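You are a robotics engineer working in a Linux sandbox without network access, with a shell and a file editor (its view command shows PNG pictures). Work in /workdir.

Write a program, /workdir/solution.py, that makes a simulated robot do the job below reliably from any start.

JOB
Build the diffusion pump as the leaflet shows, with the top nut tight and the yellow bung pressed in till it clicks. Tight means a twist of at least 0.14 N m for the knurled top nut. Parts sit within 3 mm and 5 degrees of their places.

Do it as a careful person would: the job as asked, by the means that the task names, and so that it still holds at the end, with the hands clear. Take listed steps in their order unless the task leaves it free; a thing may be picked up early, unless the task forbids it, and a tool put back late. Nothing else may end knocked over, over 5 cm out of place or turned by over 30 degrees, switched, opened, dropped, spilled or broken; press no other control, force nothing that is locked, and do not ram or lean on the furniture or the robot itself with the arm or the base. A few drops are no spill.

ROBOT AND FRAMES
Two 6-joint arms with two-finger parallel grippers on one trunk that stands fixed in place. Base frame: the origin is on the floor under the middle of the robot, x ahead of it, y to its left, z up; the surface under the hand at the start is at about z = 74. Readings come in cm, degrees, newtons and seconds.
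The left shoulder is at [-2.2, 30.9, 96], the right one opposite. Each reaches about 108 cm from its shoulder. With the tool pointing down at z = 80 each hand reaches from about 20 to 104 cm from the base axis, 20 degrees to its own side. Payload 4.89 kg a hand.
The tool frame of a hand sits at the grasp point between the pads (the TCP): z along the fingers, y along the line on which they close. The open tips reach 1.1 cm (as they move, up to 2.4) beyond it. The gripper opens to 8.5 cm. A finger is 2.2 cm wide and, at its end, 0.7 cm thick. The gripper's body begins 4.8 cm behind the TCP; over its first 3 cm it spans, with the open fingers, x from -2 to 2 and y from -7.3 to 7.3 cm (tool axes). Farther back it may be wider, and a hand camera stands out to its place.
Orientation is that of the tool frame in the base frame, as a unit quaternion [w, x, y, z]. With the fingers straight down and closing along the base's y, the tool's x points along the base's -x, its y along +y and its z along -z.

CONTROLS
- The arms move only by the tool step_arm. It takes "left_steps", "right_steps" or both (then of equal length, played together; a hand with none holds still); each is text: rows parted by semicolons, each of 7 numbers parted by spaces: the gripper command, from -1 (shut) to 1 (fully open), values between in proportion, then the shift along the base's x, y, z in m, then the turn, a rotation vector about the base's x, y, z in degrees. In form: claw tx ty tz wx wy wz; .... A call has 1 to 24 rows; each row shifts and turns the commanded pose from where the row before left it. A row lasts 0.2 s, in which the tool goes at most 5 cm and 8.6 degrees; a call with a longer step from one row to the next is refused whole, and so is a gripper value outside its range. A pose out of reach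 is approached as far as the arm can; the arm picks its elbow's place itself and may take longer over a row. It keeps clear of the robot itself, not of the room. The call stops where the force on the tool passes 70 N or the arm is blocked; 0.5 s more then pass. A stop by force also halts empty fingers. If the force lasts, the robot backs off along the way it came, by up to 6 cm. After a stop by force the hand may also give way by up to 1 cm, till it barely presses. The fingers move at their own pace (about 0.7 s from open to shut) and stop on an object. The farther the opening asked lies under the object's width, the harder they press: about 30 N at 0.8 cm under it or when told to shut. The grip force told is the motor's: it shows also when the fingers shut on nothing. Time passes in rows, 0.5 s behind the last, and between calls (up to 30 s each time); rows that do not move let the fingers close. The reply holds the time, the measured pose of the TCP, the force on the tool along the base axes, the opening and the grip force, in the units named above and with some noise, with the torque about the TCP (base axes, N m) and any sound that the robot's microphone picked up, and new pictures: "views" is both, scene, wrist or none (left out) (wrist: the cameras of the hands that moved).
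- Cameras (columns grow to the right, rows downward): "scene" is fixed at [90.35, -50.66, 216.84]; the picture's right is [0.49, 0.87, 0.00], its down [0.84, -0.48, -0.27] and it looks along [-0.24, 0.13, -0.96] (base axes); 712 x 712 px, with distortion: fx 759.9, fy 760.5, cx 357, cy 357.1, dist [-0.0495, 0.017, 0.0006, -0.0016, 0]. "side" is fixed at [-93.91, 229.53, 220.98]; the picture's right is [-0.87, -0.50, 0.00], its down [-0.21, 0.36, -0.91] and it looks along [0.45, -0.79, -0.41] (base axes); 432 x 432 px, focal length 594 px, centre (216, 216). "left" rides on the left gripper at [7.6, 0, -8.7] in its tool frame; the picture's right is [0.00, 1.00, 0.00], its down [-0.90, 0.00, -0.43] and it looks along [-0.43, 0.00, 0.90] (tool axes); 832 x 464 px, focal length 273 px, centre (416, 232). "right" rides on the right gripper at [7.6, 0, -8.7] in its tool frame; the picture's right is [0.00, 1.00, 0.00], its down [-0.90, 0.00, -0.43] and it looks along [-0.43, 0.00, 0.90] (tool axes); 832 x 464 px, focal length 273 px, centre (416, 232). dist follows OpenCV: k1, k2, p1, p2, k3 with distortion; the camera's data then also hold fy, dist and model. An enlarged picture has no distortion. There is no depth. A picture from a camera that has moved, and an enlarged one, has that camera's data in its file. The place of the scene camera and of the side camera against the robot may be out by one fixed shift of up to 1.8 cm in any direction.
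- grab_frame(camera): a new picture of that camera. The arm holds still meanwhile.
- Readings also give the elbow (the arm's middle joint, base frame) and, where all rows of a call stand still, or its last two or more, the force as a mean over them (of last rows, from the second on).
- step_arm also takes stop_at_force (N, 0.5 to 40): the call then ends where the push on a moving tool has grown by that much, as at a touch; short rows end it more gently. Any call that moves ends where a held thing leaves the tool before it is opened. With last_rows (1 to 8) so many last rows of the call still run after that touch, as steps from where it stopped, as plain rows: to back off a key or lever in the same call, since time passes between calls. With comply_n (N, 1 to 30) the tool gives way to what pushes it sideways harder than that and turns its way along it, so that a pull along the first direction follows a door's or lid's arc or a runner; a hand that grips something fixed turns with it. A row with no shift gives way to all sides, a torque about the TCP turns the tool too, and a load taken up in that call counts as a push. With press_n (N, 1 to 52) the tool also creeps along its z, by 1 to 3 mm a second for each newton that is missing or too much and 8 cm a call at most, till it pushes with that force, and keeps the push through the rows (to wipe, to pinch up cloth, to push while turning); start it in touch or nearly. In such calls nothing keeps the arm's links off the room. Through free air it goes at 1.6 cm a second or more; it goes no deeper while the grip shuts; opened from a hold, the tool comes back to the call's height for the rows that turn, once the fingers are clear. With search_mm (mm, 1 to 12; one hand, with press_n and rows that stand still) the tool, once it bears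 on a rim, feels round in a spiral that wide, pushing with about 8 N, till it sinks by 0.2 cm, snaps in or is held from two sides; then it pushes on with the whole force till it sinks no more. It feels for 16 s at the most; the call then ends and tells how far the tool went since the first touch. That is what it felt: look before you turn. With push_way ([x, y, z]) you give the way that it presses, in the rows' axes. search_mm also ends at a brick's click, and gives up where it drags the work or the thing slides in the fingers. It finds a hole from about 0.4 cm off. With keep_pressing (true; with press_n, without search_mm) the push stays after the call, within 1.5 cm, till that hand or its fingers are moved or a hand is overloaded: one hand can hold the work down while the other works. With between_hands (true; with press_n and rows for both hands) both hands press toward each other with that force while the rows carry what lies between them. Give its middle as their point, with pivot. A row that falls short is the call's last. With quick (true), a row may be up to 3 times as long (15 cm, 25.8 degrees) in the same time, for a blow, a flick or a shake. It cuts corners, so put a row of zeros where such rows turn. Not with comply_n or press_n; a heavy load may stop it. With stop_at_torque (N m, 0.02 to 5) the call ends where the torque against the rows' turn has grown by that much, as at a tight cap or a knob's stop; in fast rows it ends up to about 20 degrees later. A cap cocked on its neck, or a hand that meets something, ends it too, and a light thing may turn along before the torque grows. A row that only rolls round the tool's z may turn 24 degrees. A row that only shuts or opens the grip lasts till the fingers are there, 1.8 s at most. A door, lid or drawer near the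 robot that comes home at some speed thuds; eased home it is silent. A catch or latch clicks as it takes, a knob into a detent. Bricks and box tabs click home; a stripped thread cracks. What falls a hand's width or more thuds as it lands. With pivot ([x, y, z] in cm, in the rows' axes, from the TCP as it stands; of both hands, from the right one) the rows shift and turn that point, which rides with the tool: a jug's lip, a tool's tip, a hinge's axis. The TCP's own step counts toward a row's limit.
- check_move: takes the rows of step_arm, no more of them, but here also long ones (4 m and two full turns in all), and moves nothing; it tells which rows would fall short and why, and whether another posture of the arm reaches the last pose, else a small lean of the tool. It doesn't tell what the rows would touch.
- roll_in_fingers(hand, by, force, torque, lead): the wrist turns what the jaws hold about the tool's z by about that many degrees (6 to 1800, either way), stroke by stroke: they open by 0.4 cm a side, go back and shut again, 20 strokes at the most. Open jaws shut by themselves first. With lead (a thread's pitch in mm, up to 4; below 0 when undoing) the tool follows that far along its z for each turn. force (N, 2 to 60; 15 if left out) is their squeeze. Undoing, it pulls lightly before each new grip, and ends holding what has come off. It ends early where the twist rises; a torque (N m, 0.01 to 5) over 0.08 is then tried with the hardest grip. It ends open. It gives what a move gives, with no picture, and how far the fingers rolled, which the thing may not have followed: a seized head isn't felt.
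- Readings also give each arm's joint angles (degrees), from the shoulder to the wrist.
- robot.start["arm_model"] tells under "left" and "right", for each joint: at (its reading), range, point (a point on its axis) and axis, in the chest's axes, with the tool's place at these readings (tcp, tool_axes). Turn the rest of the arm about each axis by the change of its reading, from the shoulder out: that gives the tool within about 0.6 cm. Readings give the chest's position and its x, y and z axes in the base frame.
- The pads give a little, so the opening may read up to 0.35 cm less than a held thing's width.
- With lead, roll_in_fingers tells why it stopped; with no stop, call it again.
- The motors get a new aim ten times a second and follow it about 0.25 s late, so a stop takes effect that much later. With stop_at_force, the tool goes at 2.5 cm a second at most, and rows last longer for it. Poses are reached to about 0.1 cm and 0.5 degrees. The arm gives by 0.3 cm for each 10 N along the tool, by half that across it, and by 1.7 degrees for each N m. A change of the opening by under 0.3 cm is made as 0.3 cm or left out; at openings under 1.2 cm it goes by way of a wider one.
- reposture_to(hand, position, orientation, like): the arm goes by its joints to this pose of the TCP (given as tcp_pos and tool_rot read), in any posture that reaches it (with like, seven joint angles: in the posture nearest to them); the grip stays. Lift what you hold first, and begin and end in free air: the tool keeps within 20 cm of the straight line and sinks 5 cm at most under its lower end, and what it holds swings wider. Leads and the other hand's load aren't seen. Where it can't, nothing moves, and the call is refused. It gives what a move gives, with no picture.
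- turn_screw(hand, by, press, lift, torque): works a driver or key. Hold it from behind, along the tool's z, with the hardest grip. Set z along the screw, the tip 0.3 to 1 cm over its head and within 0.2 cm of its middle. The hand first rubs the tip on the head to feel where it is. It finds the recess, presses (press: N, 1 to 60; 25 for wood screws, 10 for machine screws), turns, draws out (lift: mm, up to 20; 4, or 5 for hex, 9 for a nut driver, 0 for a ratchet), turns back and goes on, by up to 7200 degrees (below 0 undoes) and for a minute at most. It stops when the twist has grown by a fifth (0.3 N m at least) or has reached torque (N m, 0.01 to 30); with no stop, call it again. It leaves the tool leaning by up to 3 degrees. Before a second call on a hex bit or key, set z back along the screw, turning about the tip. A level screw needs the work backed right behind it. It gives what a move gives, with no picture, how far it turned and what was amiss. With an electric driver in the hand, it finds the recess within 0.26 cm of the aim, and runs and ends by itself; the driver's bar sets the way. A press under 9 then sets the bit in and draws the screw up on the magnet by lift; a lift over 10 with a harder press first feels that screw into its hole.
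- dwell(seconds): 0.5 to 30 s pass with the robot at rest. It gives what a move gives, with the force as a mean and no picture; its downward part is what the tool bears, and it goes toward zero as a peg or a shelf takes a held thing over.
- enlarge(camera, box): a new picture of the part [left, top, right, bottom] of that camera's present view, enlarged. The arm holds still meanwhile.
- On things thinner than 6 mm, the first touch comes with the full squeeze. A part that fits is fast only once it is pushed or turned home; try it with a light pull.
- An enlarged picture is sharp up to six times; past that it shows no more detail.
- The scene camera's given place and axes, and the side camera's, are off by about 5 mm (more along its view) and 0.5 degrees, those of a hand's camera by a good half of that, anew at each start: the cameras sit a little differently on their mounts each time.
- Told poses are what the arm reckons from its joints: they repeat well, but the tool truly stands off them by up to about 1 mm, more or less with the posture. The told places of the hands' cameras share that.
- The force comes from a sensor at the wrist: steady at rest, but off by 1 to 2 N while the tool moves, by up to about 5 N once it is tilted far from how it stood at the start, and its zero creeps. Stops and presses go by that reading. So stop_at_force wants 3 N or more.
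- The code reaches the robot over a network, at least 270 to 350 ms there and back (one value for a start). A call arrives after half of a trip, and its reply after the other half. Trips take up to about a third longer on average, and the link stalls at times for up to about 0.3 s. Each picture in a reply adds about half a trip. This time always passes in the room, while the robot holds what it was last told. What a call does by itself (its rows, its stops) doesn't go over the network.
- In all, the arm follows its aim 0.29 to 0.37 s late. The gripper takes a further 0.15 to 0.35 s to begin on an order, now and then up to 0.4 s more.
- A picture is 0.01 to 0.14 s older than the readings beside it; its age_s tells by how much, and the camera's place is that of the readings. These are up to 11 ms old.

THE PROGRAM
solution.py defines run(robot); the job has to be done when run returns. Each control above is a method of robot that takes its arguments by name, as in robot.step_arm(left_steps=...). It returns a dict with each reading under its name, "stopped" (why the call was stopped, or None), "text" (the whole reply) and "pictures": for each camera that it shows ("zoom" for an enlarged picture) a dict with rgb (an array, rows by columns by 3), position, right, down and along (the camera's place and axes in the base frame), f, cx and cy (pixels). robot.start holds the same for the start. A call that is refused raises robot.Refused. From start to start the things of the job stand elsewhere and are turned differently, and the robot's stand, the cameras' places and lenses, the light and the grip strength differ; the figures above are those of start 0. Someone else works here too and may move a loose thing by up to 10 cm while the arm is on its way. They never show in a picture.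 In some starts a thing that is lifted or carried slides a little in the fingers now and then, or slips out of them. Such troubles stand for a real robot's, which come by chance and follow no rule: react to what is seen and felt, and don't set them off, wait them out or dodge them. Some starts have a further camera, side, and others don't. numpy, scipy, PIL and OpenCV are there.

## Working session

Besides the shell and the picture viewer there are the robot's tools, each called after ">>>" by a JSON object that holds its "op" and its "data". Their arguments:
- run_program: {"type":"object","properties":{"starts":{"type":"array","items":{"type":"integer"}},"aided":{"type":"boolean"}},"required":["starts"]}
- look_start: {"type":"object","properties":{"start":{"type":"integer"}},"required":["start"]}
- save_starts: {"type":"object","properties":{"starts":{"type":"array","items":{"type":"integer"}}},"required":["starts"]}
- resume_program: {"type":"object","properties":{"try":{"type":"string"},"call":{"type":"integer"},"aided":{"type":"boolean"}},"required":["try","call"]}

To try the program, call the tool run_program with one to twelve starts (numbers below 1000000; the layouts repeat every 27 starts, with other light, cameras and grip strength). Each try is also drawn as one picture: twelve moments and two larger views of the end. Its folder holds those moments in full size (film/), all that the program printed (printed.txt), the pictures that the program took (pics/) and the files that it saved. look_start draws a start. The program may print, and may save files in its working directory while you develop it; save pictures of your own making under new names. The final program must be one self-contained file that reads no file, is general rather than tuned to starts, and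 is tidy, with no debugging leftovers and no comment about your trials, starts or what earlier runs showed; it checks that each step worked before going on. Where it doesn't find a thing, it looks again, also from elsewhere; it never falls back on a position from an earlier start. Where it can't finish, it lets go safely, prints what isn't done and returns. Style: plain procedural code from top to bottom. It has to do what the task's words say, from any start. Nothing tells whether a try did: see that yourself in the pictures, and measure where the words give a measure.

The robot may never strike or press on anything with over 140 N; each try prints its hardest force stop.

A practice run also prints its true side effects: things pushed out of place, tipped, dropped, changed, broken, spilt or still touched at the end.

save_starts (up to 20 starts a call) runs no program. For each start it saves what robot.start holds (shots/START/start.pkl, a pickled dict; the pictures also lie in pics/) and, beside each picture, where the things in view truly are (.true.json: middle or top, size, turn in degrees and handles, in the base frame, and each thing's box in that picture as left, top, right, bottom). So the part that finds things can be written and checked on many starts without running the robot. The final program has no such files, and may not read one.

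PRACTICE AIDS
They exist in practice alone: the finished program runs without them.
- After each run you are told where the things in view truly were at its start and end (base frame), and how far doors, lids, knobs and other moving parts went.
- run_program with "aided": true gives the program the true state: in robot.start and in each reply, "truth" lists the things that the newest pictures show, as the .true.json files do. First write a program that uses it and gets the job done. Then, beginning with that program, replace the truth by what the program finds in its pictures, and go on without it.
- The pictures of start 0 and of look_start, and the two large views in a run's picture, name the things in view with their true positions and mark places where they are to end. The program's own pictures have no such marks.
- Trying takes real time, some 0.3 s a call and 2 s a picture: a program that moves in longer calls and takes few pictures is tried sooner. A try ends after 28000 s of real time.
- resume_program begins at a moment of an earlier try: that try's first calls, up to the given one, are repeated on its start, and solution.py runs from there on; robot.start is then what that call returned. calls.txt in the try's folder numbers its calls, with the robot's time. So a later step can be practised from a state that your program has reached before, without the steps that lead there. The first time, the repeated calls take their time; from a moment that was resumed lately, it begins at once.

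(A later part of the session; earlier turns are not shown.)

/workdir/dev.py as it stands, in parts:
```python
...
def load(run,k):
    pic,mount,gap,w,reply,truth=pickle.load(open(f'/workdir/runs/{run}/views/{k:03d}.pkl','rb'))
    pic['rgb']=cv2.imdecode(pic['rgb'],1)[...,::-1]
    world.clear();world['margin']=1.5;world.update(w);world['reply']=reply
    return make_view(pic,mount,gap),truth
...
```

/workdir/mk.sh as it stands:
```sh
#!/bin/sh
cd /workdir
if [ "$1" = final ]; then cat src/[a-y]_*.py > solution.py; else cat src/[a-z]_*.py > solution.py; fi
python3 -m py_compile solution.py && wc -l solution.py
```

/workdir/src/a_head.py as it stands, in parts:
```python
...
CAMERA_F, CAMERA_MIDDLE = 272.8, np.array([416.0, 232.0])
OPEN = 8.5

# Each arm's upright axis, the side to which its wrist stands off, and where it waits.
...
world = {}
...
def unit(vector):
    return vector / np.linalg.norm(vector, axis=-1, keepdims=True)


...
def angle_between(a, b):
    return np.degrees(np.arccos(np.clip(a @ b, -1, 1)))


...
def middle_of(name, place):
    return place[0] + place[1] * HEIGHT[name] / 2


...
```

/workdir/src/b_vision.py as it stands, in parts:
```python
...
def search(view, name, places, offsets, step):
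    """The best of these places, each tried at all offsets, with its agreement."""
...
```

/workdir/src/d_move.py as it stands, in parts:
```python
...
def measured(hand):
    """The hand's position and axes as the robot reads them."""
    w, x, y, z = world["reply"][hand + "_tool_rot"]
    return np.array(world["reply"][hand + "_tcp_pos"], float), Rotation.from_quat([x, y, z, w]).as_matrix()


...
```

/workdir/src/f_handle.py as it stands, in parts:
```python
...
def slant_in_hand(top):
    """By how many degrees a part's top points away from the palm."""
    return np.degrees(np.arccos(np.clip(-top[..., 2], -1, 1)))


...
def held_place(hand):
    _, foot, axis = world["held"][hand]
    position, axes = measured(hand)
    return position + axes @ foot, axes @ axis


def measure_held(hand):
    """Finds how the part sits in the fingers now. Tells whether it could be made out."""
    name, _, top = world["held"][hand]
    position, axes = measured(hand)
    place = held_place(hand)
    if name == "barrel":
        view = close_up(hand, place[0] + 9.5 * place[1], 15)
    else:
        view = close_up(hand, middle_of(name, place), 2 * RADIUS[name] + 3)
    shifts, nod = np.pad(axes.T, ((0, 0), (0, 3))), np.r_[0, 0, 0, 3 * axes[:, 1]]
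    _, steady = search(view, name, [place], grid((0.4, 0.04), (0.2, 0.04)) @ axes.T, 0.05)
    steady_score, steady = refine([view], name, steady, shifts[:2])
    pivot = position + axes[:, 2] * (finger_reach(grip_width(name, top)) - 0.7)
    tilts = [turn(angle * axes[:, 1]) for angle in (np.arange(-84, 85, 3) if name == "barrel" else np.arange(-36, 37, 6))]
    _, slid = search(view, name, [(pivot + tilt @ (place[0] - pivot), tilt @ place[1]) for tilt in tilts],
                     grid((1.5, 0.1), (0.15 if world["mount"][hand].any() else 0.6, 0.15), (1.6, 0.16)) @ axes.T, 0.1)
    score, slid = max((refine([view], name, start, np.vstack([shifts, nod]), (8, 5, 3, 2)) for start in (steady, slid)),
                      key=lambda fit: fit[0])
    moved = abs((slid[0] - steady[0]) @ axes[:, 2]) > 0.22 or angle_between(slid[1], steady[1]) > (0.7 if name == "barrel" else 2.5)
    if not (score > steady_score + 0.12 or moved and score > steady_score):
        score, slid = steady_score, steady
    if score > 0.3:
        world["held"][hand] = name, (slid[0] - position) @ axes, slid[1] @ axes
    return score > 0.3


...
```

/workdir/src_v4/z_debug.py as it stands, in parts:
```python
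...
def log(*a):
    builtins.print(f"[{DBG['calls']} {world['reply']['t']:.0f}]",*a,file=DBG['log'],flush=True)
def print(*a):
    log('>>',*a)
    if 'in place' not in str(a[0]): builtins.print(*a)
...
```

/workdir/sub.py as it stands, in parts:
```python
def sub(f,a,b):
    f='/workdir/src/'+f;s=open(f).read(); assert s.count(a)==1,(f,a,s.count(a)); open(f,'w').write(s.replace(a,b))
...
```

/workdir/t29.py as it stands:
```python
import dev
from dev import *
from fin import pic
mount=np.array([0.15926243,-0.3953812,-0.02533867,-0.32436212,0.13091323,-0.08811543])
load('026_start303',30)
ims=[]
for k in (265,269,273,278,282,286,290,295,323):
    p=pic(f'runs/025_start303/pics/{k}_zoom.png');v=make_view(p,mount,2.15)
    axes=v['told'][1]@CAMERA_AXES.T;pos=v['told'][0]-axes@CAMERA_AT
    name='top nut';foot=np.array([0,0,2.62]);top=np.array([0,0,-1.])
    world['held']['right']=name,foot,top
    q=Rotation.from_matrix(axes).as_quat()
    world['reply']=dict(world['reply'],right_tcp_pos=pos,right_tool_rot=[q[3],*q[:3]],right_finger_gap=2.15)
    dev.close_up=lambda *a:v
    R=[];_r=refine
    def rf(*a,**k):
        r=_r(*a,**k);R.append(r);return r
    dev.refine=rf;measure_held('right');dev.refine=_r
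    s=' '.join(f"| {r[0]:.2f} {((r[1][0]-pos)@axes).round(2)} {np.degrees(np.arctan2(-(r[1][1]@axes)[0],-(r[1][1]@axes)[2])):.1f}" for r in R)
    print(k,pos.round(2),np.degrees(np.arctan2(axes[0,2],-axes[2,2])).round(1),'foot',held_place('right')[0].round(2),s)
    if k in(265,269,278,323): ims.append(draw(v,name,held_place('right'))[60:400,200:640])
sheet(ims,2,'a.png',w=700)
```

```bash
cd /workdir; python3 - <<'EOF'
from sub import *
sub('f_handle.py','''    moved = abs((slid[0] - steady[0]) @ axes[:, 2]) > 0.22 or''','''    if name != "barrel":
        slid = slid[0] + SEEMS_NEARER * unit(slid[0] - view["eye"]), slid[1]
    moved = abs((slid[0] - steady[0]) @ axes[:, 2]) > 0.12 or''')
sub('a_head.py','''OPEN = 8.5
''','''# By how much the outline of a small part in the fingers makes it seem nearer to the camera than it is.
SEEMS_NEARER = 0.11
OPEN = 8.5
''')
EOF
python3 t29.py | cut -c1-70
cat > t34.py <<'EOF'
import dev,re,pickle
from dev import *
from multiprocessing import Pool
def job(a):
    run,k=a
    v,truth=load(run,k)
    if not world['held']['right']: return None
    name,foot,top=world['held']['right']
    if slant_in_hand(top)>5: return None
    dev.close_up=lambda *a:v
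    measure_held('right')
    pos,axes=measured('right')
    return name,(middle_of(name,held_place('right'))-truth[name]['centre'])@axes,angle_between(top,world['held']['right'][2]),truth[name]['tilt'],run,k
if __name__=='__main__':
    jobs=[]
    for f in sorted(glob.glob('runs/029_*/log.txt')):
        for l in open(f):
            m=re.search(r'held .* v(\d+) ',l)
            if m: jobs.append((f.split('/')[1],int(m.group(1))))
    with Pool(2) as P: out=[o for o in P.map(job,jobs) if o]
    A=np.array([o[1] for o in out]);print(A.mean(0),A.std(0),abs(A).max(0))
    for o in out:
        if o[2]>0.01: print(o)
EOF
OMP_NUM_THREADS=1 python3 t34.py
```

```text
265 [ 66.7  -30.91  93.46] 0.5 foot [ 66.67 -30.92  90.62] | 0.69 [ 0.
269 [ 66.91 -30.89  93.42] 0.5 foot [ 66.88 -30.9   90.59] | 0.69 [ 0.
273 [ 66.98 -31.03  93.44] 0.5 foot [ 66.95 -31.04  90.6 ] | 0.68 [ 0.
278 [ 67.01 -30.99  93.4 ] 0.3 foot [ 66.96 -30.99  90.57] | 0.68 [ 0.
282 [ 66.7  -31.04  93.34] 0.3 foot [ 66.67 -31.04  90.49] | 0.67 [ 0.
286 [ 66.9  -30.68  93.45] 0.3 foot [ 66.74 -30.69  90.56] | 0.66 [ 0.
290 [ 66.99 -31.06  93.38] 0.5 foot [ 66.85 -31.06  90.48] | 0.64 [ 0.
295 [ 67.16 -30.98  93.6 ] -0.2 foot [ 66.98 -30.98  90.71] | 0.63 [ 0
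323 [ 66.63 -30.96  93.38] -0.4 foot [ 66.62 -30.97  90.76] | 0.77 [-0
[ 0.017 -0.    -0.012] [0.071 0.059 0.039] [0.172 0.159 0.133]
('medium skirt', array([-0.082, -0.023,  0.017]), np.float64(0.4267852099400606), 0, '029_start101', 41)
('small chimney', array([ 0.019, -0.068, -0.036]), np.float64(0.39773661174789493), 0, '029_start101', 45)
('small skirt', array([-0.047,  0.01 ,  0.004]), np.float64(0.3957145539257228), 0, '029_start101', 53)
('small skirt', array([-0.138, -0.036,  0.006]), np.float64(0.16772425220533552), 0, '029_start2001', 65)
('large chimney', array([-0.033,  0.034,  0.015]), np.float64(0.13506401793696898), 0, '029_start2002', 32)
('medium chimney', array([ 0.034,  0.089, -0.005]), np.float64(0.861414469988167), 1, '029_start2002', 41)
('top nut', array([-0.097,  0.039, -0.066]), np.float64(0.281799028529702), 0, '029_start2002', 63)
('large skirt', array([-0.024, -0.036, -0.009]), np.float64(0.11851393044772437), 0, '029_start2003', 44)
('medium chimney', array([ 0.009,  0.005, -0.022]), np.float64(0.5113217713790212), 1, '029_start2003', 61)
('small chimney', array([ 0.024, -0.019,  0.006]), np.float64(0.2085976598426706), 1, '029_start2003', 69)
('barrel', array([-0.013,  0.005,  0.072]), np.float64(0.10204869712865876), 0, '029_start2003', 85)
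('splash plate', array([0.   , 0.023, 0.015]), np.float64(0.17564077621845123), 1, '029_start2004', 25)
('large skirt', array([0.047, 0.01 , 0.032]), np.float64(0.12153611744590398), 0, '029_start2004', 38)
('splash plate', array([-0.018,  0.051, -0.044]), np.float64(0.3355404767738065), 0, '029_start2005', 23)
('large skirt', array([0.066, 0.031, 0.049]), np.float64(0.1288908388442469), 1, '029_start2005', 35)
('medium skirt', array([ 0.029,  0.009, -0.002]), np.float64(0.24556919946368594), 0, '029_start2005', 48)
('small chimney', array([ 0.13 ,  0.053, -0.133]), np.float64(1.1538120974481771), 1, '029_start2005', 52)
('large chimney', array([ 0.086,  0.14 , -0.029]), np.float64(0.12342324423517995), 0, '029_start2006', 34)
('large skirt', array([ 0.082,  0.05 , -0.048]), np.float64(0.09359968558407256), 0, '029_start2006', 38)
('medium chimney', array([ 0.115,  0.159, -0.024]), np.float64(0.0613822132430678), 0, '029_start2006', 51)
('medium skirt', array([0.085, 0.129, 0.017]), np.float64(0.22680625882210992), 0, '029_start2006', 59)
('small chimney', array([ 0.091,  0.072, -0.001]), np.float64(0.09748366487998159), 0, '029_start2006', 67)
('large chimney', array([0.064, 0.015, 0.048]), np.float64(0.2725454754477585), 0, '029_start2007', 33)
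('medium chimney', array([ 0.063,  0.039, -0.06 ]), np.float64(0.17666493406380065), 0, '029_start2007', 41)
('small skirt', array([ 0.017, -0.06 ,  0.049]), np.float64(0.5969182630659792), 0, '029_start2008', 57)
('large chimney', array([0.027, 0.013, 0.024]), np.float64(0.21129414756942336), 0, '029_start2009', 29)
('large skirt', array([ 0.045, -0.035, -0.053]), np.float64(0.4417473465845243), 0, '029_start2009', 33)
('medium chimney', array([-0.081,  0.094, -0.038]), np.float64(0.18821684474788813), 0, '029_start303', 53)
('splash plate', array([ 0.033, -0.086,  0.044]), np.float64(0.2843258835932958), 0, '029_start33', 25)
('large chimney', array([ 0.093, -0.012, -0.017]), np.float64(0.22204402855463978), 0, '029_start33', 29)
('large skirt', array([ 0.079, -0.012, -0.04 ]), np.float64(0.28129385753056824), 0, '029_start33', 37)
('medium skirt', array([ 0.012, -0.026, -0.027]), np.float64(0.4354353000285599), 0, '029_start33', 55)
('small chimney', array([ 0.048, -0.014, -0.037]), np.float64(0.15752522864230986), 0, '029_start33', 59)
('small skirt', array([ 0.092, -0.026, -0.004]), np.float64(0.06401604167327045), 1, '029_start33', 69)
('cold cap', array([ 0.07 , -0.016,  0.084]), np.float64(0.42850925966693815), 0, '029_start33', 78)
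```

```bash
cd /workdir; ./mk.sh; cp -r src src_v5
```

```text
1825 solution.py
```

>>> {"op": "run_program", "data": {"starts": [2010,2011,2012,2013,2014,2015,2016,2017,2018,2019,2020,2021], "aided": true}}

```text
start 2010: the program ran to its end; ended at 765 s after 292 calls; force stops 0; side effects: none; picture: runs/030_start2010/film.png
truly, at the start (base frame, cm): splash plate middle [66.1, -14.6, 74.4], turned -77.0 degrees; large chimney middle [60.5, -24.0, 75.2], turned 28.0 degrees; large jet skirt middle [71.8, -45.8, 74.7], turned 169.0 degrees; medium chimney middle [56.0, -17.0, 75.1], turned 66.0 degrees; medium jet skirt middle [51.7, -42.9, 74.7], turned 0.0 degrees; small chimney middle [66.2, -41.7, 75.0], turned 128.0 degrees; small jet skirt middle [56.8, -31.1, 74.7], turned -94.0 degrees; copper cold cap middle [91.9, -66.3, 74.8], turned 13.0 degrees; pump barrel middle [76.9, 7.9, 80.2], turned 179.0 degrees; knurled top nut middle [56.5, -58.8, 74.6], turned -129.0 degrees; inlet bung middle [87.9, -53.0, 75.2], turned 83.0 degrees; cap middle [11.7, -64.5, 92.7], turned -171.0 degrees; lab bottle middle [11.7, -64.5, 86.6], turned -171.0 degrees
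truly, at the end (base frame, cm): splash plate middle [71.7, -31.0, 77.8], turned -72.0 degrees; large chimney middle [71.6, -30.9, 79.5], turned 33.0 degrees; large jet skirt middle [71.7, -31.0, 80.5], turned -135.0 degrees; medium chimney middle [71.7, -31.0, 82.4], turned 67.0 degrees; medium jet skirt middle [71.7, -31.0, 83.3], turned 0.0 degrees; small chimney middle [71.6, -30.9, 85.1], turned 128.0 degrees; small jet skirt middle [71.6, -31.0, 85.9], turned -95.0 degrees; copper cold cap middle [71.7, -30.9, 87.5], turned 13.0 degrees; pump barrel middle [71.7, -31.0, 83.6], turned 178.0 degrees; knurled top nut middle [71.6, -31.0, 87.3], turned 115.0 degrees; inlet bung middle [71.7, -31.0, 90.3], turned 83.0 degrees
built 11 t 765.2 views 69 real 426

start 2011: the program ran to its end; ended at 958 s after 383 calls; force stops 0; side effects: none; picture: runs/030_start2011/film.png
truly, at the start (base frame, cm): splash plate middle [75.3, -19.7, 74.4], turned -171.0 degrees; large chimney middle [83.2, -36.8, 75.2], turned 28.0 degrees; large jet skirt middle [52.2, -35.6, 74.7], turned 31.0 degrees; medium chimney middle [91.5, -3.0, 75.1], turned 124.0 degrees; medium jet skirt middle [59.5, -26.6, 74.7], turned -5.0 degrees; small chimney middle [77.2, -27.4, 75.0], turned 0.0 degrees; small jet skirt middle [72.6, -47.6, 74.7], turned -4.0 degrees; copper cold cap middle [68.6, -74.9, 74.8], turned -136.0 degrees; pump barrel middle [57.6, -18.1, 80.2], turned -121.0 degrees; knurled top nut middle [76.4, -55.6, 74.6], turned -124.0 degrees; inlet bung middle [51.5, -57.5, 75.2], turned -119.0 degrees; cap middle [11.7, -69.5, 92.7], turned -171.0 degrees; lab bottle middle [11.7, -69.5, 86.6], turned -171.0 degrees
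truly, at the end (base frame, cm): splash plate middle [71.6, -36.0, 77.8], turned -164.0 degrees; large chimney middle [71.6, -36.0, 79.5], turned 23.0 degrees; large jet skirt middle [71.7, -36.0, 80.5], turned 30.0 degrees; medium chimney middle [71.6, -36.0, 82.4], turned 130.0 degrees; medium jet skirt middle [71.6, -36.0, 83.3], turned 25.0 degrees; small chimney middle [71.6, -35.9, 85.1], turned -82.0 degrees; small jet skirt middle [71.6, -36.0, 85.9], turned 64.0 degrees; copper cold cap middle [71.6, -36.1, 87.5], turned 109.0 degrees; pump barrel middle [71.6, -36.0, 83.6], turned -122.0 degrees; knurled top nut middle [71.6, -36.0, 87.3], turned -162.0 degrees; inlet bung middle [71.6, -36.0, 90.3], turned -120.0 degrees
medium chimney: the medium chimney slipped out of the fingers
cold cap: the fingers shut to 0.0 cm, which is not its width
cold cap: the cold cap slipped out of the fingers
cold cap: the cold cap slipped out of the fingers
built 11 t 957.9 views 95 real 530

start 2012: the program ran to its end; ended at 752 s after 304 calls; force stops 0; side effects: none; picture: runs/030_start2012/film.png
truly, at the start (base frame, cm): splash plate middle [59.2, -25.6, 74.4], turned 136.0 degrees; large chimney middle [63.6, -6.0, 75.2], turned 40.0 degrees; large jet skirt middle [74.3, -28.2, 74.7], turned 42.0 degrees; medium chimney middle [61.7, -39.8, 75.1], turned -88.0 degrees; medium jet skirt middle [52.2, -64.5, 74.7], turned -161.0 degrees; small chimney middle [75.3, -17.9, 75.0], turned -15.0 degrees; small jet skirt middle [50.9, -38.5, 74.7], turned -171.0 degrees; copper cold cap middle [64.4, -53.8, 74.8], turned 142.0 degrees; pump barrel middle [64.6, -15.4, 80.2], turned -5.0 degrees; knurled top nut middle [75.1, -73.8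, 74.6], turned 15.0 degrees; inlet bung middle [72.6, -46.0, 75.2], turned 46.0 degrees; lab bottle middle [6.7, -64.5, 86.6], turned -171.0 degrees
truly, at the end (base frame, cm): splash plate middle [66.6, -30.9, 77.8], turned 142.0 degrees; large chimney middle [66.6, -31.0, 79.5], turned 70.0 degrees; medium chimney middle [66.6, -31.0, 82.4], turned -125.0 degrees; medium jet skirt middle [66.6, -31.0, 83.3], turned -4.0 degrees; small jet skirt middle [66.6, -30.9, 85.9], turned -170.0 degrees; copper cold cap middle [66.6, -31.0, 87.5], turned 142.0 degrees; pump barrel middle [66.7, -31.0, 83.6], turned -4.0 degrees; knurled top nut middle [66.6, -31.0, 87.3], turned 4.0 degrees; inlet bung middle [66.7, -31.0, 90.3], turned 47.0 degrees
small chimney: caught 2.1 cm too high
built 11 t 751.7 views 69 real 425

start 2013: the program ran to its end; ended at 827 s after 323 calls; force stops 0; side effects: none; picture: runs/030_start2013/film.png
truly, at the start (base frame, cm): splash plate middle [71.7, 0.2, 74.4], turned 167.0 degrees; large chimney middle [75.1, 8.9, 75.2], turned -28.0 degrees; large jet skirt middle [70.7, -62.2, 74.7], turned -151.0 degrees; medium chimney middle [48.4, -34.1, 75.1], turned -171.0 degrees; medium jet skirt middle [82.1, -61.2, 74.7], turned 119.0 degrees; small chimney middle [73.1, -40.3, 75.0], turned -170.0 degrees; small jet skirt middle [54.4, -65.4, 74.7], turned -90.0 degrees; copper cold cap middle [61.2, -50.7, 74.8], turned 55.0 degrees; pump barrel middle [50.0, -17.5, 80.2], turned 160.0 degrees; knurled top nut middle [54.9, -42.2, 74.6], turned 73.0 degrees; inlet bung middle [53.4, -28.0, 75.2], turned 95.0 degrees; cap middle [6.7, -64.5, 92.7], turned -171.0 degrees
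truly, at the end (base frame, cm): splash plate middle [66.6, -31.0, 77.8], turned 162.0 degrees; large chimney middle [66.6, -31.0, 79.5], turned -33.0 degrees; large jet skirt middle [66.7, -31.0, 80.5], turned -152.0 degrees; medium chimney middle [66.6, -31.1, 82.4], turned -172.0 degrees; medium jet skirt middle [66.7, -31.0, 83.3], turned 124.0 degrees; small chimney middle [66.7, -31.0, 85.1], turned -146.0 degrees; small jet skirt middle [66.6, -31.0, 85.9], turned -75.0 degrees; copper cold cap middle [66.7, -31.0, 87.5], turned 53.0 degrees; pump barrel middle [66.6, -31.0, 83.6], turned 160.0 degrees; knurled top nut middle [66.6, -31.0, 87.3], turned 39.0 degrees; inlet bung middle [66.6, -31.0, 90.3], turned 95.0 degrees
medium skirt: the fingers shut to 0.0 cm, which is not its width
built 11 t 827.1 views 81 real 452

start 2014: the program ran to its end; ended at 1004 s after 394 calls; force stops 0; side effects: none; picture: runs/030_start2014/film.png
truly, at the start (base frame, cm): splash plate middle [91.8, -2.3, 74.4], turned -15.0 degrees; large chimney middle [70.1, -5.4, 75.2], turned 137.0 degrees; large jet skirt middle [73.0, -22.9, 74.7], turned 69.0 degrees; medium chimney middle [79.9, -20.1, 75.1], turned 34.0 degrees; medium jet skirt middle [78.4, -51.3, 74.7], turned -91.0 degrees; small chimney middle [101.0, 0.6, 75.0], turned 130.0 degrees; small jet skirt middle [84.3, -44.8, 74.7], turned -112.0 degrees; copper cold cap middle [88.2, -55.6, 74.8], turned 44.0 degrees; pump barrel middle [91.3, -11.8, 80.2], turned 67.0 degrees; knurled top nut middle [81.7, -57.8, 74.6], turned 32.0 degrees; inlet bung middle [66.9, -33.6, 75.2], turned -158.0 degrees; cap middle [26.7, -64.5, 92.7], turned -171.0 degrees; lab bottle middle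 [26.7, -64.5, 86.6], turned -171.0 degrees
truly, at the end (base frame, cm): splash plate middle [86.7, -30.9, 77.8], turned -14.0 degrees; large chimney middle [86.7, -31.0, 79.5], turned 144.0 degrees; large jet skirt middle [86.6, -31.0, 80.5], turned 72.0 degrees; medium chimney middle [86.6, -31.0, 82.4], turned 34.0 degrees; medium jet skirt middle [86.6, -31.0, 83.3], turned -81.0 degrees; small chimney middle [86.6, -31.0, 85.1], turned 145.0 degrees; small jet skirt middle [86.6, -30.9, 85.9], turned -149.0 degrees; copper cold cap middle [86.5, -30.9, 87.5], turned 127.0 degrees; pump barrel middle [86.6, -31.0, 83.6], turned 52.0 degrees; knurled top nut middle [86.6, -31.0, 87.3], turned 89.0 degrees; inlet bung middle [86.6, -31.0, 90.3], turned -158.0 degrees; cap middle [26.7, -64.5, 92.7], turned -171.0 degrees; lab bottle middle [26.7, -64.5, 86.6], turned -171.0 degrees
built 11 t 1003.8 views 90 real 533

start 2015: the program ran to its end; ended at 775 s after 280 calls; force stops 0; side effects: none; picture: runs/030_start2015/film.png
truly, at the start (base frame, cm): splash plate middle [50.7, -27.8, 74.4], turned -36.0 degrees; large chimney middle [57.9, -38.1, 75.2], turned 117.0 degrees; large jet skirt middle [83.0, -74.0, 74.7], turned -139.0 degrees; medium chimney middle [86.4, -15.8, 75.1], turned 110.0 degrees; medium jet skirt middle [68.4, -62.6, 74.7], turned 89.0 degrees; small chimney middle [83.7, -36.1, 75.0], turned 148.0 degrees; small jet skirt middle [76.5, -61.8, 74.7], turned 84.0 degrees; copper cold cap middle [75.7, -55.8, 74.8], turned 174.0 degrees; pump barrel middle [80.4, 1.8, 80.2], turned -71.0 degrees; knurled top nut middle [65.8, -37.8, 74.6], turned -110.0 degrees; inlet bung middle [73.5, -73.0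, 75.2], turned 5.0 degrees; cap middle [16.7, -74.5, 92.7], turned -171.0 degrees; lab bottle middle [16.7, -74.5, 86.6], turned -171.0 degrees
truly, at the end (base frame, cm): splash plate middle [76.6, -41.0, 77.8], turned -43.0 degrees; large chimney middle [76.6, -40.9, 79.5], turned 111.0 degrees; large jet skirt middle [76.6, -41.0, 80.5], turned -137.0 degrees; medium chimney middle [76.6, -40.9, 82.4], turned 109.0 degrees; medium jet skirt middle [76.6, -41.0, 83.3], turned 89.0 degrees; small jet skirt middle [76.6, -40.9, 85.9], turned 121.0 degrees; copper cold cap middle [76.6, -40.9, 87.5], turned 129.0 degrees; pump barrel middle [76.6, -41.0, 83.6], turned -71.0 degrees; knurled top nut middle [76.6, -41.0, 87.3], turned -143.0 degrees; inlet bung middle [76.6, -41.0, 90.3], turned 6.0 degrees
built 11 t 774.7 views 69 real 424

start 2016: the program ran to its end; ended at 693 s after 275 calls; force stops 0; side effects: none; picture: runs/030_start2016/film.png
truly, at the start (base frame, cm): splash plate middle [75.2, -7.9, 74.4], turned -96.0 degrees; large chimney middle [55.0, -29.7, 75.2], turned -68.0 degrees; large jet skirt middle [81.1, -38.8, 74.7], turned 14.0 degrees; medium chimney middle [62.2, -38.3, 75.1], turned 34.0 degrees; medium jet skirt middle [77.6, -64.7, 74.7], turned -51.0 degrees; small chimney middle [66.3, -30.6, 75.0], turned 54.0 degrees; small jet skirt middle [79.6, -55.4, 74.7], turned -33.0 degrees; copper cold cap middle [85.1, -63.3, 74.8], turned -97.0 degrees; pump barrel middle [77.3, -18.1, 80.2], turned 154.0 degrees; knurled top nut middle [69.0, -52.9, 74.6], turned -106.0 degrees; inlet bung middle [58.8, -46.8, 75.2], turned -140.0 degrees; cap middle [11.7, -74.5, 92.7], turned -171.0 degrees
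truly, at the end (base frame, cm): splash plate middle [71.6, -41.0, 77.8], turned -80.0 degrees; large chimney middle [71.6, -40.9, 79.5], turned -73.0 degrees; large jet skirt middle [71.6, -41.0, 80.5], turned 29.0 degrees; medium chimney middle [71.7, -41.0, 82.4], turned 34.0 degrees; medium jet skirt middle [71.6, -41.0, 83.3], turned -51.0 degrees; small chimney middle [71.6, -41.0, 85.1], turned 84.0 degrees; small jet skirt middle [71.6, -41.0, 85.9], turned -34.0 degrees; copper cold cap middle [71.7, -41.0, 87.5], turned -99.0 degrees; pump barrel middle [71.7, -41.0, 83.6], turned 154.0 degrees; knurled top nut middle [71.6, -41.0, 87.3], turned -180.0 degrees; inlet bung middle [71.7, -41.0, 90.3], turned -140.0 degrees
built 11 t 693.1 views 64 real 392

start 2017: the program ran to its end; ended at 872 s after 364 calls; force stops 0; side effects: none; picture: runs/030_start2017/film.png
truly, at the start (base frame, cm): splash plate middle [77.4, -0.4, 74.4], turned -139.0 degrees; large chimney middle [95.1, -8.7, 75.2], turned -9.0 degrees; large jet skirt middle [72.8, -47.6, 74.7], turned 122.0 degrees; medium chimney middle [92.1, -24.7, 75.1], turned -152.0 degrees; medium jet skirt middle [83.1, -51.3, 74.7], turned -118.0 degrees; small chimney middle [87.4, -8.4, 75.0], turned -58.0 degrees; small jet skirt middle [76.6, -28.4, 74.7], turned 30.0 degrees; copper cold cap middle [95.2, -57.5, 74.8], turned 46.0 degrees; pump barrel middle [76.5, -17.1, 80.2], turned 88.0 degrees; knurled top nut middle [68.4, -54.9, 74.6], turned -49.0 degrees; inlet bung middle [70.8, -36.6, 75.2], turned -50.0 degrees; cap middle [26.7, -69.5, 92.7], turned -171.0 degrees; lab bottle middle [26.7, -69.5, 86.6], turned -171.0 degrees
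truly, at the end (base frame, cm): splash plate middle [86.6, -36.0, 77.8], turned -134.0 degrees; large chimney middle [86.6, -35.9, 79.5], turned 71.0 degrees; large jet skirt middle [86.6, -36.0, 80.5], turned 123.0 degrees; medium jet skirt middle [86.7, -36.0, 83.3], turned -134.0 degrees; small chimney middle [86.6, -36.0, 85.1], turned -72.0 degrees; small jet skirt middle [86.6, -36.0, 85.9], turned 51.0 degrees; copper cold cap middle [86.5, -36.0, 87.5], turned -8.0 degrees; pump barrel middle [86.7, -36.0, 83.6], turned 88.0 degrees; knurled top nut middle [86.6, -36.0, 87.3], turned -106.0 degrees; inlet bung middle [86.7, -36.0, 90.3], turned -50.0 degrees; cap middle [26.7, -69.5, 92.7], turned -171.0 degrees
splash plate: the fingers shut to 0.0 cm, which is not its width
cold cap: the cold cap slipped out of the fingers
cold cap: the arm was stopped: stopped in row 1 (right hand): the held thing left the tool; the commanded pose is now the measured one
built 11 t 872.3 views 89 real 486

start 2018: the program ran to its end; ended at 828 s after 330 calls; force stops 0; side effects: none; picture: runs/030_start2018/film.png
truly, at the start (base frame, cm): splash plate middle [59.0, -19.0, 74.4], turned -132.0 degrees; large chimney middle [59.0, -1.3, 75.2], turned 143.0 degrees; large jet skirt middle [57.1, -46.4, 74.7], turned 2.0 degrees; medium chimney middle [77.0, -32.9, 75.1], turned 110.0 degrees; medium jet skirt middle [57.3, -30.4, 74.7], turned -87.0 degrees; small chimney middle [75.6, -0.2, 75.0], turned -9.0 degrees; small jet skirt middle [54.9, -64.4, 74.7], turned -130.0 degrees; copper cold cap middle [76.3, -41.6, 74.8], turned -29.0 degrees; pump barrel middle [71.0, -10.2, 80.2], turned -70.0 degrees; knurled top nut middle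 [90.8, -60.3, 74.6], turned -30.0 degrees; inlet bung middle [66.5, -69.4, 75.2], turned -79.0 degrees; cap middle [6.7, -64.5, 92.7], turned -171.0 degrees; lab bottle middle [6.7, -64.5, 86.6], turned -171.0 degrees
truly, at the end (base frame, cm): splash plate middle [66.6, -31.0, 77.8], turned -138.0 degrees; large chimney middle [66.6, -30.9, 79.5], turned 144.0 degrees; large jet skirt middle [66.6, -31.0, 80.5], turned 2.0 degrees; medium jet skirt middle [66.6, -31.0, 83.3], turned -69.0 degrees; small chimney middle [66.6, -31.0, 85.1], turned -17.0 degrees; small jet skirt middle [66.6, -31.0, 85.9], turned -102.0 degrees; copper cold cap middle [66.6, -31.0, 87.5], turned -29.0 degrees; pump barrel middle [66.6, -31.0, 83.6], turned -70.0 degrees; inlet bung middle [66.6, -31.0, 90.3], turned -79.0 degrees
medium skirt: the medium skirt slipped out of the fingers
built 11 t 827.5 views 79 real 475

start 2019: the program ran to its end; ended at 933 s after 379 calls; force stops 0; side effects: none; picture: runs/030_start2019/film.png
truly, at the start (base frame, cm): splash plate middle [70.0, -5.5, 74.4], turned -52.0 degrees; large chimney middle [85.2, -27.3, 75.2], turned -42.0 degrees; large jet skirt middle [73.9, -66.9, 74.7], turned 27.0 degrees; medium chimney middle [94.1, 1.1, 75.1], turned 178.0 degrees; medium jet skirt middle [69.5, -48.9, 74.7], turned 78.0 degrees; small chimney middle [83.4, -1.4, 75.0], turned -139.0 degrees; small jet skirt middle [100.3, -57.8, 74.7], turned 154.0 degrees; copper cold cap middle [53.6, -54.3, 74.8], turned 54.0 degrees; pump barrel middle [57.9, -25.7, 80.2], turned 154.0 degrees; knurled top nut middle [96.5, -63.0, 74.6], turned -27.0 degrees; inlet bung middle [65.2, -36.9, 75.2], turned 123.0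 degrees; cap middle [16.7, -64.5, 92.7], turned -171.0 degrees; lab bottle middle [16.7, -64.5, 86.6], turned -171.0 degrees; lab beaker middle [4.8, -64.5, 84.5], turned -178.0 degrees
truly, at the end (base frame, cm): splash plate middle [76.6, -31.0, 77.8], turned -48.0 degrees; large chimney middle [76.6, -31.0, 79.5], turned -41.0 degrees; large jet skirt middle [76.6, -31.0, 80.5], turned 25.0 degrees; medium chimney middle [76.6, -31.0, 82.4], turned 135.0 degrees; medium jet skirt middle [76.6, -31.0, 83.3], turned 46.0 degrees; small chimney middle [76.5, -31.0, 85.1], turned 155.0 degrees; pump barrel middle [76.6, -30.9, 83.6], turned 154.0 degrees; inlet bung middle [76.6, -31.0, 90.3], turned 123.0 degrees; cap middle [16.7, -64.5, 92.7], turned -171.0 degrees
built 11 t 933.1 views 91 real 568

start 2020: the program ran to its end; ended at 892 s after 355 calls; force stops 0; side effects: none; picture: runs/030_start2020/film.png
truly, at the start (base frame, cm): splash plate middle [74.3, -18.5, 74.4], turned -6.0 degrees; large chimney middle [74.9, -29.5, 75.2], turned -77.0 degrees; large jet skirt middle [94.0, -52.0, 74.7], turned 179.0 degrees; medium chimney middle [92.2, -19.1, 75.1], turned -153.0 degrees; medium jet skirt middle [77.5, -48.7, 74.7], turned -135.0 degrees; small chimney middle [94.3, -3.1, 75.0], turned 91.0 degrees; small jet skirt middle [92.2, -58.5, 74.7], turned 111.0 degrees; copper cold cap middle [88.7, -65.2, 74.8], turned 2.0 degrees; pump barrel middle [80.0, -1.6, 80.2], turned -102.0 degrees; knurled top nut middle [76.8, -38.7, 74.6], turned -74.0 degrees; inlet bung middle [87.2, -42.1, 75.2], turned -172.0 degrees; cap middle [26.7, -64.5, 92.7], turned -171.0 degrees; lab bottle middle [26.7, -64.5, 86.6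], turned -171.0 degrees; lab beaker middle [14.8, -64.5, 84.5], turned -178.0 degrees
truly, at the end (base frame, cm): splash plate middle [86.6, -30.9, 77.8], turned -9.0 degrees; large chimney middle [86.6, -31.0, 79.5], turned -73.0 degrees; large jet skirt middle [86.6, -31.0, 80.5], turned 157.0 degrees; medium chimney middle [86.6, -31.0, 82.4], turned -168.0 degrees; medium jet skirt middle [86.6, -30.9, 83.3], turned -144.0 degrees; small chimney middle [86.7, -31.0, 85.1], turned -42.0 degrees; small jet skirt middle [86.6, -31.0, 85.9], turned 146.0 degrees; copper cold cap middle [86.6, -30.9, 87.5], turned 10.0 degrees; pump barrel middle [86.6, -31.0, 83.6], turned -102.0 degrees; knurled top nut middle [86.6, -31.0, 87.3], turned -134.0 degrees; inlet bung middle [86.6, -31.0, 90.3], turned 90.0 degrees; cap middle [26.7, -64.5, 92.7], turned -171.0 degrees; lab bottle middle [26.7, -64.5, 86.6], turned -171.0 degrees
splash plate: the fingers shut to 0.0 cm, which is not its width
built 11 t 891.8 views 86 real 532

start 2021: the program ran to its end; ended at 706 s after 273 calls; force stops 0; side effects: none; picture: runs/030_start2021/film.png
truly, at the start (base frame, cm): splash plate middle [69.8, 8.8, 74.4], turned -81.0 degrees; large chimney middle [75.7, -24.0, 75.2], turned -69.0 degrees; large jet skirt middle [57.5, -17.6, 74.7], turned 10.0 degrees; medium chimney middle [48.3, -25.7, 75.1], turned 12.0 degrees; medium jet skirt middle [73.8, -44.6, 74.7], turned 115.0 degrees; small chimney middle [78.9, -17.2, 75.0], turned 106.0 degrees; small jet skirt middle [67.4, -57.4, 74.7], turned -163.0 degrees; copper cold cap middle [61.7, -62.6, 74.8], turned -165.0 degrees; pump barrel middle [50.6, -34.1, 80.2], turned 29.0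 degrees; knurled top nut middle [81.1, -62.4, 74.6], turned 174.0 degrees; inlet bung middle [75.7, -34.7, 75.2], turned 108.0 degrees
truly, at the end (base frame, cm): splash plate middle [66.6, -30.9, 77.8], turned -79.0 degrees; large chimney middle [66.7, -31.0, 79.5], turned -75.0 degrees; large jet skirt middle [66.6, -30.9, 80.5], turned 12.0 degrees; medium chimney middle [66.6, -31.0, 82.4], turned -48.0 degrees; medium jet skirt middle [66.6, -31.0, 83.3], turned 114.0 degrees; small jet skirt middle [66.7, -31.0, 85.9], turned -164.0 degrees; copper cold cap middle [66.7, -31.0, 87.5], turned -166.0 degrees; pump barrel middle [66.6, -30.9, 83.6], turned 29.0 degrees; knurled top nut middle [66.6, -31.0, 87.3], turned 137.0 degrees; inlet bung middle [66.6, -30.9, 90.3], turned 86.0 degrees
built 11 t 705.5 views 67 real 402
```

```bash
cd /workdir; grep -n -B14 -A26 "the arm was stopped" runs/030_start2017/log.txt | cut -c1-240; for s in 2019 2012 2015 2018 2021; do echo $s; grep seat runs/030_start$s/log.txt | awk '{printf "%s ",$0; print ""}' | sed 's/.*seat //; s/v[0-9]* *//' | tr '\n' ';'; echo; done
```

```text
114-[263 674] grip cold cap (np.float64(67.5), 'right', array([ 94.74, -57.38,  76.7 ,   0.  ,  15.  ]), np.float64(5.699999999999999))
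115-[263 674] grip cold cap (np.float64(67.5), 'right', array([ 94.74, -57.38,  76.7 ,   0.  ,  15.  ]), np.float64(5.699999999999999))
116-[267 680]   recognise right [ 95.17 -57.38  74.8 ] cold cap v70 cold cap:0.82 bung:0.09 [ 95.17 -57.39  74.8 ] [0. 0. 1.] TRUE [95.2, -57.5, 74.8] 0
117-[271 690]   shut right cold cap [ 94.79 -57.48  76.66   0.13  15.06] 3.29 (array([0.34, 0.  , 2.67]), array([-0.26,  0.  , -0.97]))
118-[275 698]   held cold cap [ 0.34 -0.02  0.13] tilt 15.1 v71 cold cap:0.77 cold cap:0.82 cold cap:0.83 mid [ 88.01 -48.6   86.01] TRUE [88.0, -48.7, 86.0] 0 gap 3.29
119-[277 701]   held cold cap [ 0.34 -0.04  0.13] tilt 15.1 v72 cold cap:0.81 cold cap:0.84 cold cap:0.83 mid [ 89.12 -50.67  82.26] TRUE [89.2, -50.7, 82.3] 0 gap 3.29
120-[280 706]     step_arm stopped in row 13 (right hand): FORCE [] [89.09, -50.27, 76.69] [-0.3, -0.1, 0.6] [0.02, -0.07, 0.02] 3.29
121-[282 713] >> set down right [ 87.88 -48.19  85.42 -60.16  15.23]
122-[282 713] grip cold cap (np.float64(3.0), 'right', array([ 89.14, -50.63,  76.54, -30.  ,   0.  ]), np.float64(5.699999999999999))
123-[282 713] grip cold cap (np.float64(3.0), 'right', array([ 89.14, -50.63,  76.54, -30.  ,   0.  ]), np.float64(5.699999999999999))
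124-[286 718]   recognise right [ 89.14 -50.63  74.8 ] cold cap v74 cold cap:0.89 bung:0.09 [ 89.28 -50.64  74.8 ] [0. 0. 1.] TRUE [89.3, -50.7, 74.8] 0
125-[290 728]   shut right cold cap [ 89.27 -50.7   76.6  -29.91   0.11] 3.24 (array([0.  , 0.  , 2.57]), array([-0., -0., -1.]))
126-[291 730] >> cold cap: the cold cap slipped out of the fingers
127-[292 730]     step_arm stopped in row 1 (right hand): the held thing left the tool [] [89.23, -50.68, 79.02] [-0.9, -0.5, -0.8] [0.04, -0.11, -0.01] 0.0
128:[292 731] >> cold cap: the arm was stopped: stopped in row 1 (right hand): the held thing left the tool; the commanded pose is now the measured one
129-[293 734] look [ 89.22 -50.68 106.01   0.11   0.23] True
130-[295 734]   recognise right [ 89.4  -50.69  75.2 ] cold cap v76 cold cap:0.92 bung:0.11 [ 89.37 -50.7   74.8 ] [0. 0. 1.] TRUE [89.4, -50.8, 74.8] 0
131-[296 734]   recognise right [ 75.01 -23.05  75.2 ] None v77 cold cap:0.12 bung:0.07
132-[296 734] grip cold cap (np.float64(2.25), 'right', array([ 89.37, -50.7 ,  76.54, -22.5 ,   0.  ]), np.float64(5.699999999999999))
133-[296 734] grip cold cap (np.float64(2.25), 'right', array([ 89.37, -50.7 ,  76.54, -22.5 ,   0.  ]), np.float64(5.699999999999999))
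134-[300 741]   recognise right [ 89.37 -50.7   74.8 ] cold cap v79 cold cap:0.89 bung:0.11 [ 89.37 -50.73  74.8 ] [0. 0. 1.] TRUE [89.4, -50.8, 74.8] 0
135-[304 751]   shut right cold cap [ 89.35 -50.67  76.52 -22.37  -0.29] 3.29 (array([-0.06,  0.  ,  2.51]), array([ 0.01, -0.  , -1.  ]))
136-[310 761]   held cold cap [-0.08  0.01 -0.03] tilt -0.3 v80 cold cap:0.77 cold cap:0.8 cold cap:0.8 mid [ 86.64 -35.92  91.67] TRUE [86.6, -36.0, 91.7] 0 gap 3.29
137-[313 767]     step_arm stopped in row 7 (right hand): FORCE [] [86.45, -35.92, 89.18] [-1.0, -1.3, 0.1] [0.17, -0.09, 0.01] 3.24
138-[313 769]   lowered cold cap [ 86.52 -35.93  86.67] 86.7 [-1.0, -1.3, 0.1]
139-[317 775]   seat cold cap 0.0 0.85 v81  TRUE [86.5, -36.0, 87.5] 0
140-[317 775] >> cold cap: in place
141-[317 775] grip barrel (np.float64(0.0), 'right', array([ 76.36, -17.04,  85.35,   0.  ,   0.  ]), np.float64(8.2))
142-[317 775] grip barrel (np.float64(0.0), 'right', array([ 76.36, -17.04,  85.35,   0.  ,   0.  ]), np.float64(8.2))
143-[321 780]   recognise right [ 76.36 -17.04  80.2 ] barrel v83 barrel:0.85 [ 76.5  -17.04  80.2 ] [0. 0. 1.] TRUE [76.5, -17.1, 80.2] 0
144-[325 791]   shut right barrel [ 76.51 -17.07  85.31   0.11   0.46] 5.81 (array([ 0.1 ,  0.  , 11.31]), array([-0.01, -0.  , -1.  ]))
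145-[331 801]   held barrel [ 0.07  0.04 -0.04] tilt 0.5 v84 barrel:0.54 barrel:0.63 barrel:0.63 mid [ 86.65 -35.94  97.48] TRUE [86.6, -36.0, 97.5] 0 gap 5.81
146-[335 814]     step_arm stopped in row 7 (right hand): FORCE [] [86.48, -35.92, 88.71] [-0.7, -0.3, -2.0] [0.07, -0.08, -0.01] 5.81
147-[335 817]   lowered barrel [ 86.47 -35.88  77.4 ] 77.4 [-0.7, -0.3, -2.0]
148-[339 822]   seat barrel -0.05 0.75 v85  TRUE [86.5, -35.9, 83.6] 0
149-[339 822] >> barrel: in place
150-[339 822] grip bung (np.float64(0.0), 'right', array([ 70.75, -36.57,  77.57,   0.  ,   0.  ]), np.float64(4.6))
151-[339 822] grip bung (np.float64(0.0), 'right', array([ 70.75, -36.57,  77.57,   0.  ,   0.  ]), np.float64(4.6))
152-[344 828]   recognise right [ 70.75 -36.57  75.2 ] bung v87 bung:0.87 [ 70.83 -36.53  75.2 ] [0. 0. 1.] TRUE [70.8, -36.6, 75.2] 0
153-[348 839]   shut right bung [ 70.87 -36.49  77.54   0.46   0.34] 2.21 (array([0.05, 0.  , 3.53]), array([-0.01, -0.  , -1.  ]))
154-[354 850]   held bung [ 0.11  0.05 -0.04] tilt 0.3 v88 bung:0.78 bung:0.78 bung:0.78 mid [ 86.54 -35.93  94.  ] TRUE [86.6, -36.0, 94.0] 0 gap 2.21
2019
splash plate 0.2 0.63 TRUE [76.6, -31.0, 77.8] 0 ;large chimney 0.15 0.73 TRUE [76.6, -31.0, 79.5] 0 ;large skirt 0.1 0.78 TRUE [76.6, -31.0, 80.5] 0 ;medium chimney 0.15 0.75 TRUE [76.6, -31.0, 82.4] 0 ;medium skirt 0.1 0.71 TRUE [76.6, -31.0, 83.3] 0 ;small chimney 0.25 0.8 TRUE [76.6, -31.0, 85.1] 0 ;small skirt 0.15 0.86 TRUE [76.6, -31.0, 85.9] 0 ;top nut 0.0 0.8 TRUE [76.6, -31.0, 87.3] 0 ;cold cap 0.0 0.9 TRUE [76.6, -31.0, 87.5] 0 ;barrel 0.0 0.75 TRUE [76.6, -30.9, 83.6] 0 ;bung 0.1 0.83 TRUE [76.6, -31.0, 90.3] 0 ;
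2012
splash plate 0.05 0.7 TRUE [66.6, -30.9, 77.8] 0 ;large chimney 0.1 0.73 TRUE [66.6, -31.0, 79.5] 0 ;large skirt 0.15 0.83 TRUE [66.6, -31.0, 80.5] 0 ;medium chimney 0.1 0.73 TRUE [66.6, -31.0, 82.4] 0 ;medium skirt 0.2 0.75 TRUE [66.6, -31.0, 83.3] 0 ;small chimney 0.1 0.77 TRUE [66.7, -31.0, 85.1] 0 ;small skirt 0.1 0.77 TRUE [66.6, -30.9, 85.9] 0 ;top nut 0.1 0.85 TRUE [66.6, -31.0, 87.3] 0 ;cold cap 0.05 0.86 TRUE [66.6, -31.0, 87.5] 0 ;barrel -0.05 0.73 TRUE [66.5, -30.9, 83.6] 0 ;bung 0.05 0.89 TRUE [66.7, -31.0, 90.3] 0 ;
2015
splash plate 0.1 0.67 TRUE [76.6, -41.0, 77.8] 0 ;large chimney 0.1 0.76 TRUE [76.6, -40.9, 79.5] 0 ;large skirt 0.05 0.75 TRUE [76.6, -41.0, 80.5] 0 ;medium chimney 0.05 0.81 TRUE [76.6, -40.9, 82.4] 0 ;medium skirt 0.05 0.73 TRUE [76.6, -41.0, 83.3] 0 ;small chimney 0.15 0.82 TRUE [76.6, -41.0, 85.1] 0 ;small skirt 0.15 0.8 TRUE [76.6, -40.9, 85.9] 0 ;top nut 0.1 0.81 TRUE [76.6, -41.0, 87.3] 0 ;cold cap 0.0 0.93 TRUE [76.6, -40.9, 87.5] 0 ;barrel -0.05 0.74 TRUE [76.6, -41.0, 83.6] 0 ;bung 0.05 0.86 TRUE [76.6, -41.0, 90.3] 0 ;
2018
splash plate 0.1 0.72 TRUE [66.6, -31.0, 77.8] 0 ;large chimney 0.05 0.76 TRUE [66.6, -30.9, 79.5] 0 ;large skirt 0.0 0.77 TRUE [66.6, -31.0, 80.5] 0 ;medium chimney 0.15 0.72 TRUE [66.6, -31.0, 82.4] 0 ;medium skirt 0.1 0.79 TRUE [66.6, -31.0, 83.3] 0 ;small chimney 0.25 0.78 TRUE [66.6, -31.0, 85.1] 0 ;small skirt 0.15 0.8 TRUE [66.6, -31.0, 85.9] 0 ;top nut 0.1 0.86 TRUE [66.6, -31.0, 87.3] 0 ;cold cap 0.05 0.93 TRUE [66.6, -31.0, 87.5] 0 ;barrel 0.0 0.74 TRUE [66.7, -31.1, 83.6] 0 ;bung 0.1 0.83 TRUE [66.6, -31.0, 90.3] 0 ;
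2021
splash plate 0.05 0.61 TRUE [66.6, -30.9, 77.8] 0 ;large chimney 0.15 0.7 TRUE [66.7, -31.0, 79.5] 0 ;large skirt 0.15 0.77 TRUE [66.6, -30.9, 80.5] 0 ;medium chimney 0.15 0.75 TRUE [66.6, -31.0, 82.4] 0 ;medium skirt 0.1 0.72 TRUE [66.6, -31.0, 83.3] 0 ;small chimney 0.3 0.76 TRUE [66.7, -31.0, 85.1] 0 ;small skirt 0.2 0.76 TRUE [66.7, -31.0, 85.9] 0 ;top nut -0.05 0.85 TRUE [66.6, -31.0, 87.3] 0 ;cold cap 0.05 0.87 TRUE [66.7, -31.0, 87.5] 0 ;barrel 0.0 0.73 TRUE [66.6, -30.9, 83.6] 0 ;bung 0.1 0.77 TRUE [66.6, -30.9, 90.3] 0 ;
```

```bash
cd /workdir; python3 - <<'EOF'
import glob,re,collections,numpy as np
D=collections.defaultdict(list);S=collections.defaultdict(list)
for f in glob.glob('runs/02[0-9]_*/log.txt')+glob.glob('runs/03*/log.txt'):
    for l in open(f):
        m=re.search(r'seat ([a-z ]+) (-?[\d.]+|None) ([\d.]+)',l)
        if m and m.group(2)!='None': D[m.group(1)].append(float(m.group(2)));S[m.group(1)].append(float(m.group(3)))
for k,v in D.items(): print(k,len(v),np.round(np.mean(v),2),sorted(collections.Counter(v).items()),'minscore',min(S[k]))
EOF
grep -h "caught" runs/029_*/log.txt runs/030_*/log.txt; grep -B4 -A6 caught runs/030_start2012/log.txt | cut -c1-220
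```

```text
splash plate 37 0.08 [(0.0, 1), (0.05, 19), (0.1, 12), (0.15, 3), (0.2, 2)] minscore 0.51
large chimney 37 0.06 [(-0.05, 2), (0.0, 7), (0.05, 15), (0.1, 9), (0.15, 4)] minscore 0.68
large skirt 36 0.08 [(0.0, 4), (0.05, 15), (0.1, 10), (0.15, 7)] minscore 0.75
medium chimney 36 0.11 [(-0.05, 1), (0.0, 2), (0.05, 6), (0.1, 9), (0.15, 15), (0.2, 2), (0.25, 1)] minscore 0.72
medium skirt 36 0.1 [(0.0, 1), (0.05, 8), (0.1, 17), (0.15, 9), (0.2, 1)] minscore 0.65
small chimney 37 0.15 [(0.0, 1), (0.05, 5), (0.1, 8), (0.15, 12), (0.2, 3), (0.25, 6), (0.3, 2)] minscore 0.74
small skirt 37 0.11 [(0.05, 6), (0.1, 20), (0.15, 9), (0.2, 2)] minscore 0.76
top nut 36 0.05 [(-0.05, 4), (0.0, 7), (0.05, 12), (0.1, 9), (0.15, 3), (0.2, 1)] minscore 0.76
cold cap 36 0.04 [(-0.05, 1), (0.0, 11), (0.05, 19), (0.1, 5)] minscore 0.83
barrel 37 0.02 [(-0.05, 4), (0.0, 19), (0.05, 12), (0.1, 2)] minscore 0.56
bung 37 0.09 [(0.05, 16), (0.1, 16), (0.15, 5)] minscore 0.69
[254 517] >> small chimney: caught 2.3 cm too high
[181 362] >> small chimney: caught 2.1 cm too high
[169 335]   recognise right [ 75.25 -17.78  75.  ] small chimney v46 small chimney:0.77 top nut:0.3 small skirt:0.26 [ 75.25 -17.82  75.  ] [0. 0. 1.] TRUE [75.3, -17.9, 75.0] 0
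[173 346]   shut right small chimney [ 75.24 -17.81  76.89  29.66   0.06] 1.76 (array([-0.06,  0.  ,  2.97]), array([-0.,  0., -1.]))
[177 352]   held small chimney [ 0.02 -0.03 -0.04] tilt 0.2 v47 small chimney:0.49 small chimney:0.67 small chimney:0.67 mid [ 66.52 -30.97  91.89] TRUE [66.6, -31.0, 91.9] 0 gap 1.76
[180 358]     step_arm stopped in row 6 (right hand): FORCE [] [66.62, -30.94, 89.09] [-0.6, -0.3, -0.8] [0.08, 0.01, -0.02] 1.76
[181 362] >> small chimney: caught 2.1 cm too high
[182 362]   held small chimney [ 0.02  0.01 -0.1 ] tilt 0.4 v48 small chimney:0.54 small chimney:0.66 small chimney:0.67 mid [ 66.63 -30.93  91.8 ] TRUE [66.7, -31.0, 91.8] 0 gap 1.76
[186 370]     step_arm stopped in row 7 (right hand): FORCE [] [66.6, -30.95, 86.94] [-0.4, 0.4, 0.7] [-0.01, -0.03, -0.01] 1.76
[186 372]   lowered small chimney [ 66.6  -30.93  84.1 ] 84.1 [-0.4, 0.4, 0.7]
[190 378]   seat small chimney 0.1 0.77 v49  TRUE [66.7, -31.0, 85.1] 0
[190 378] >> small chimney: in place
[190 378] grip small skirt (np.float64(0.0), 'right', array([ 50.87, -38.54,  76.52,   0.  ,   0.  ]), np.float64(5.4))
```

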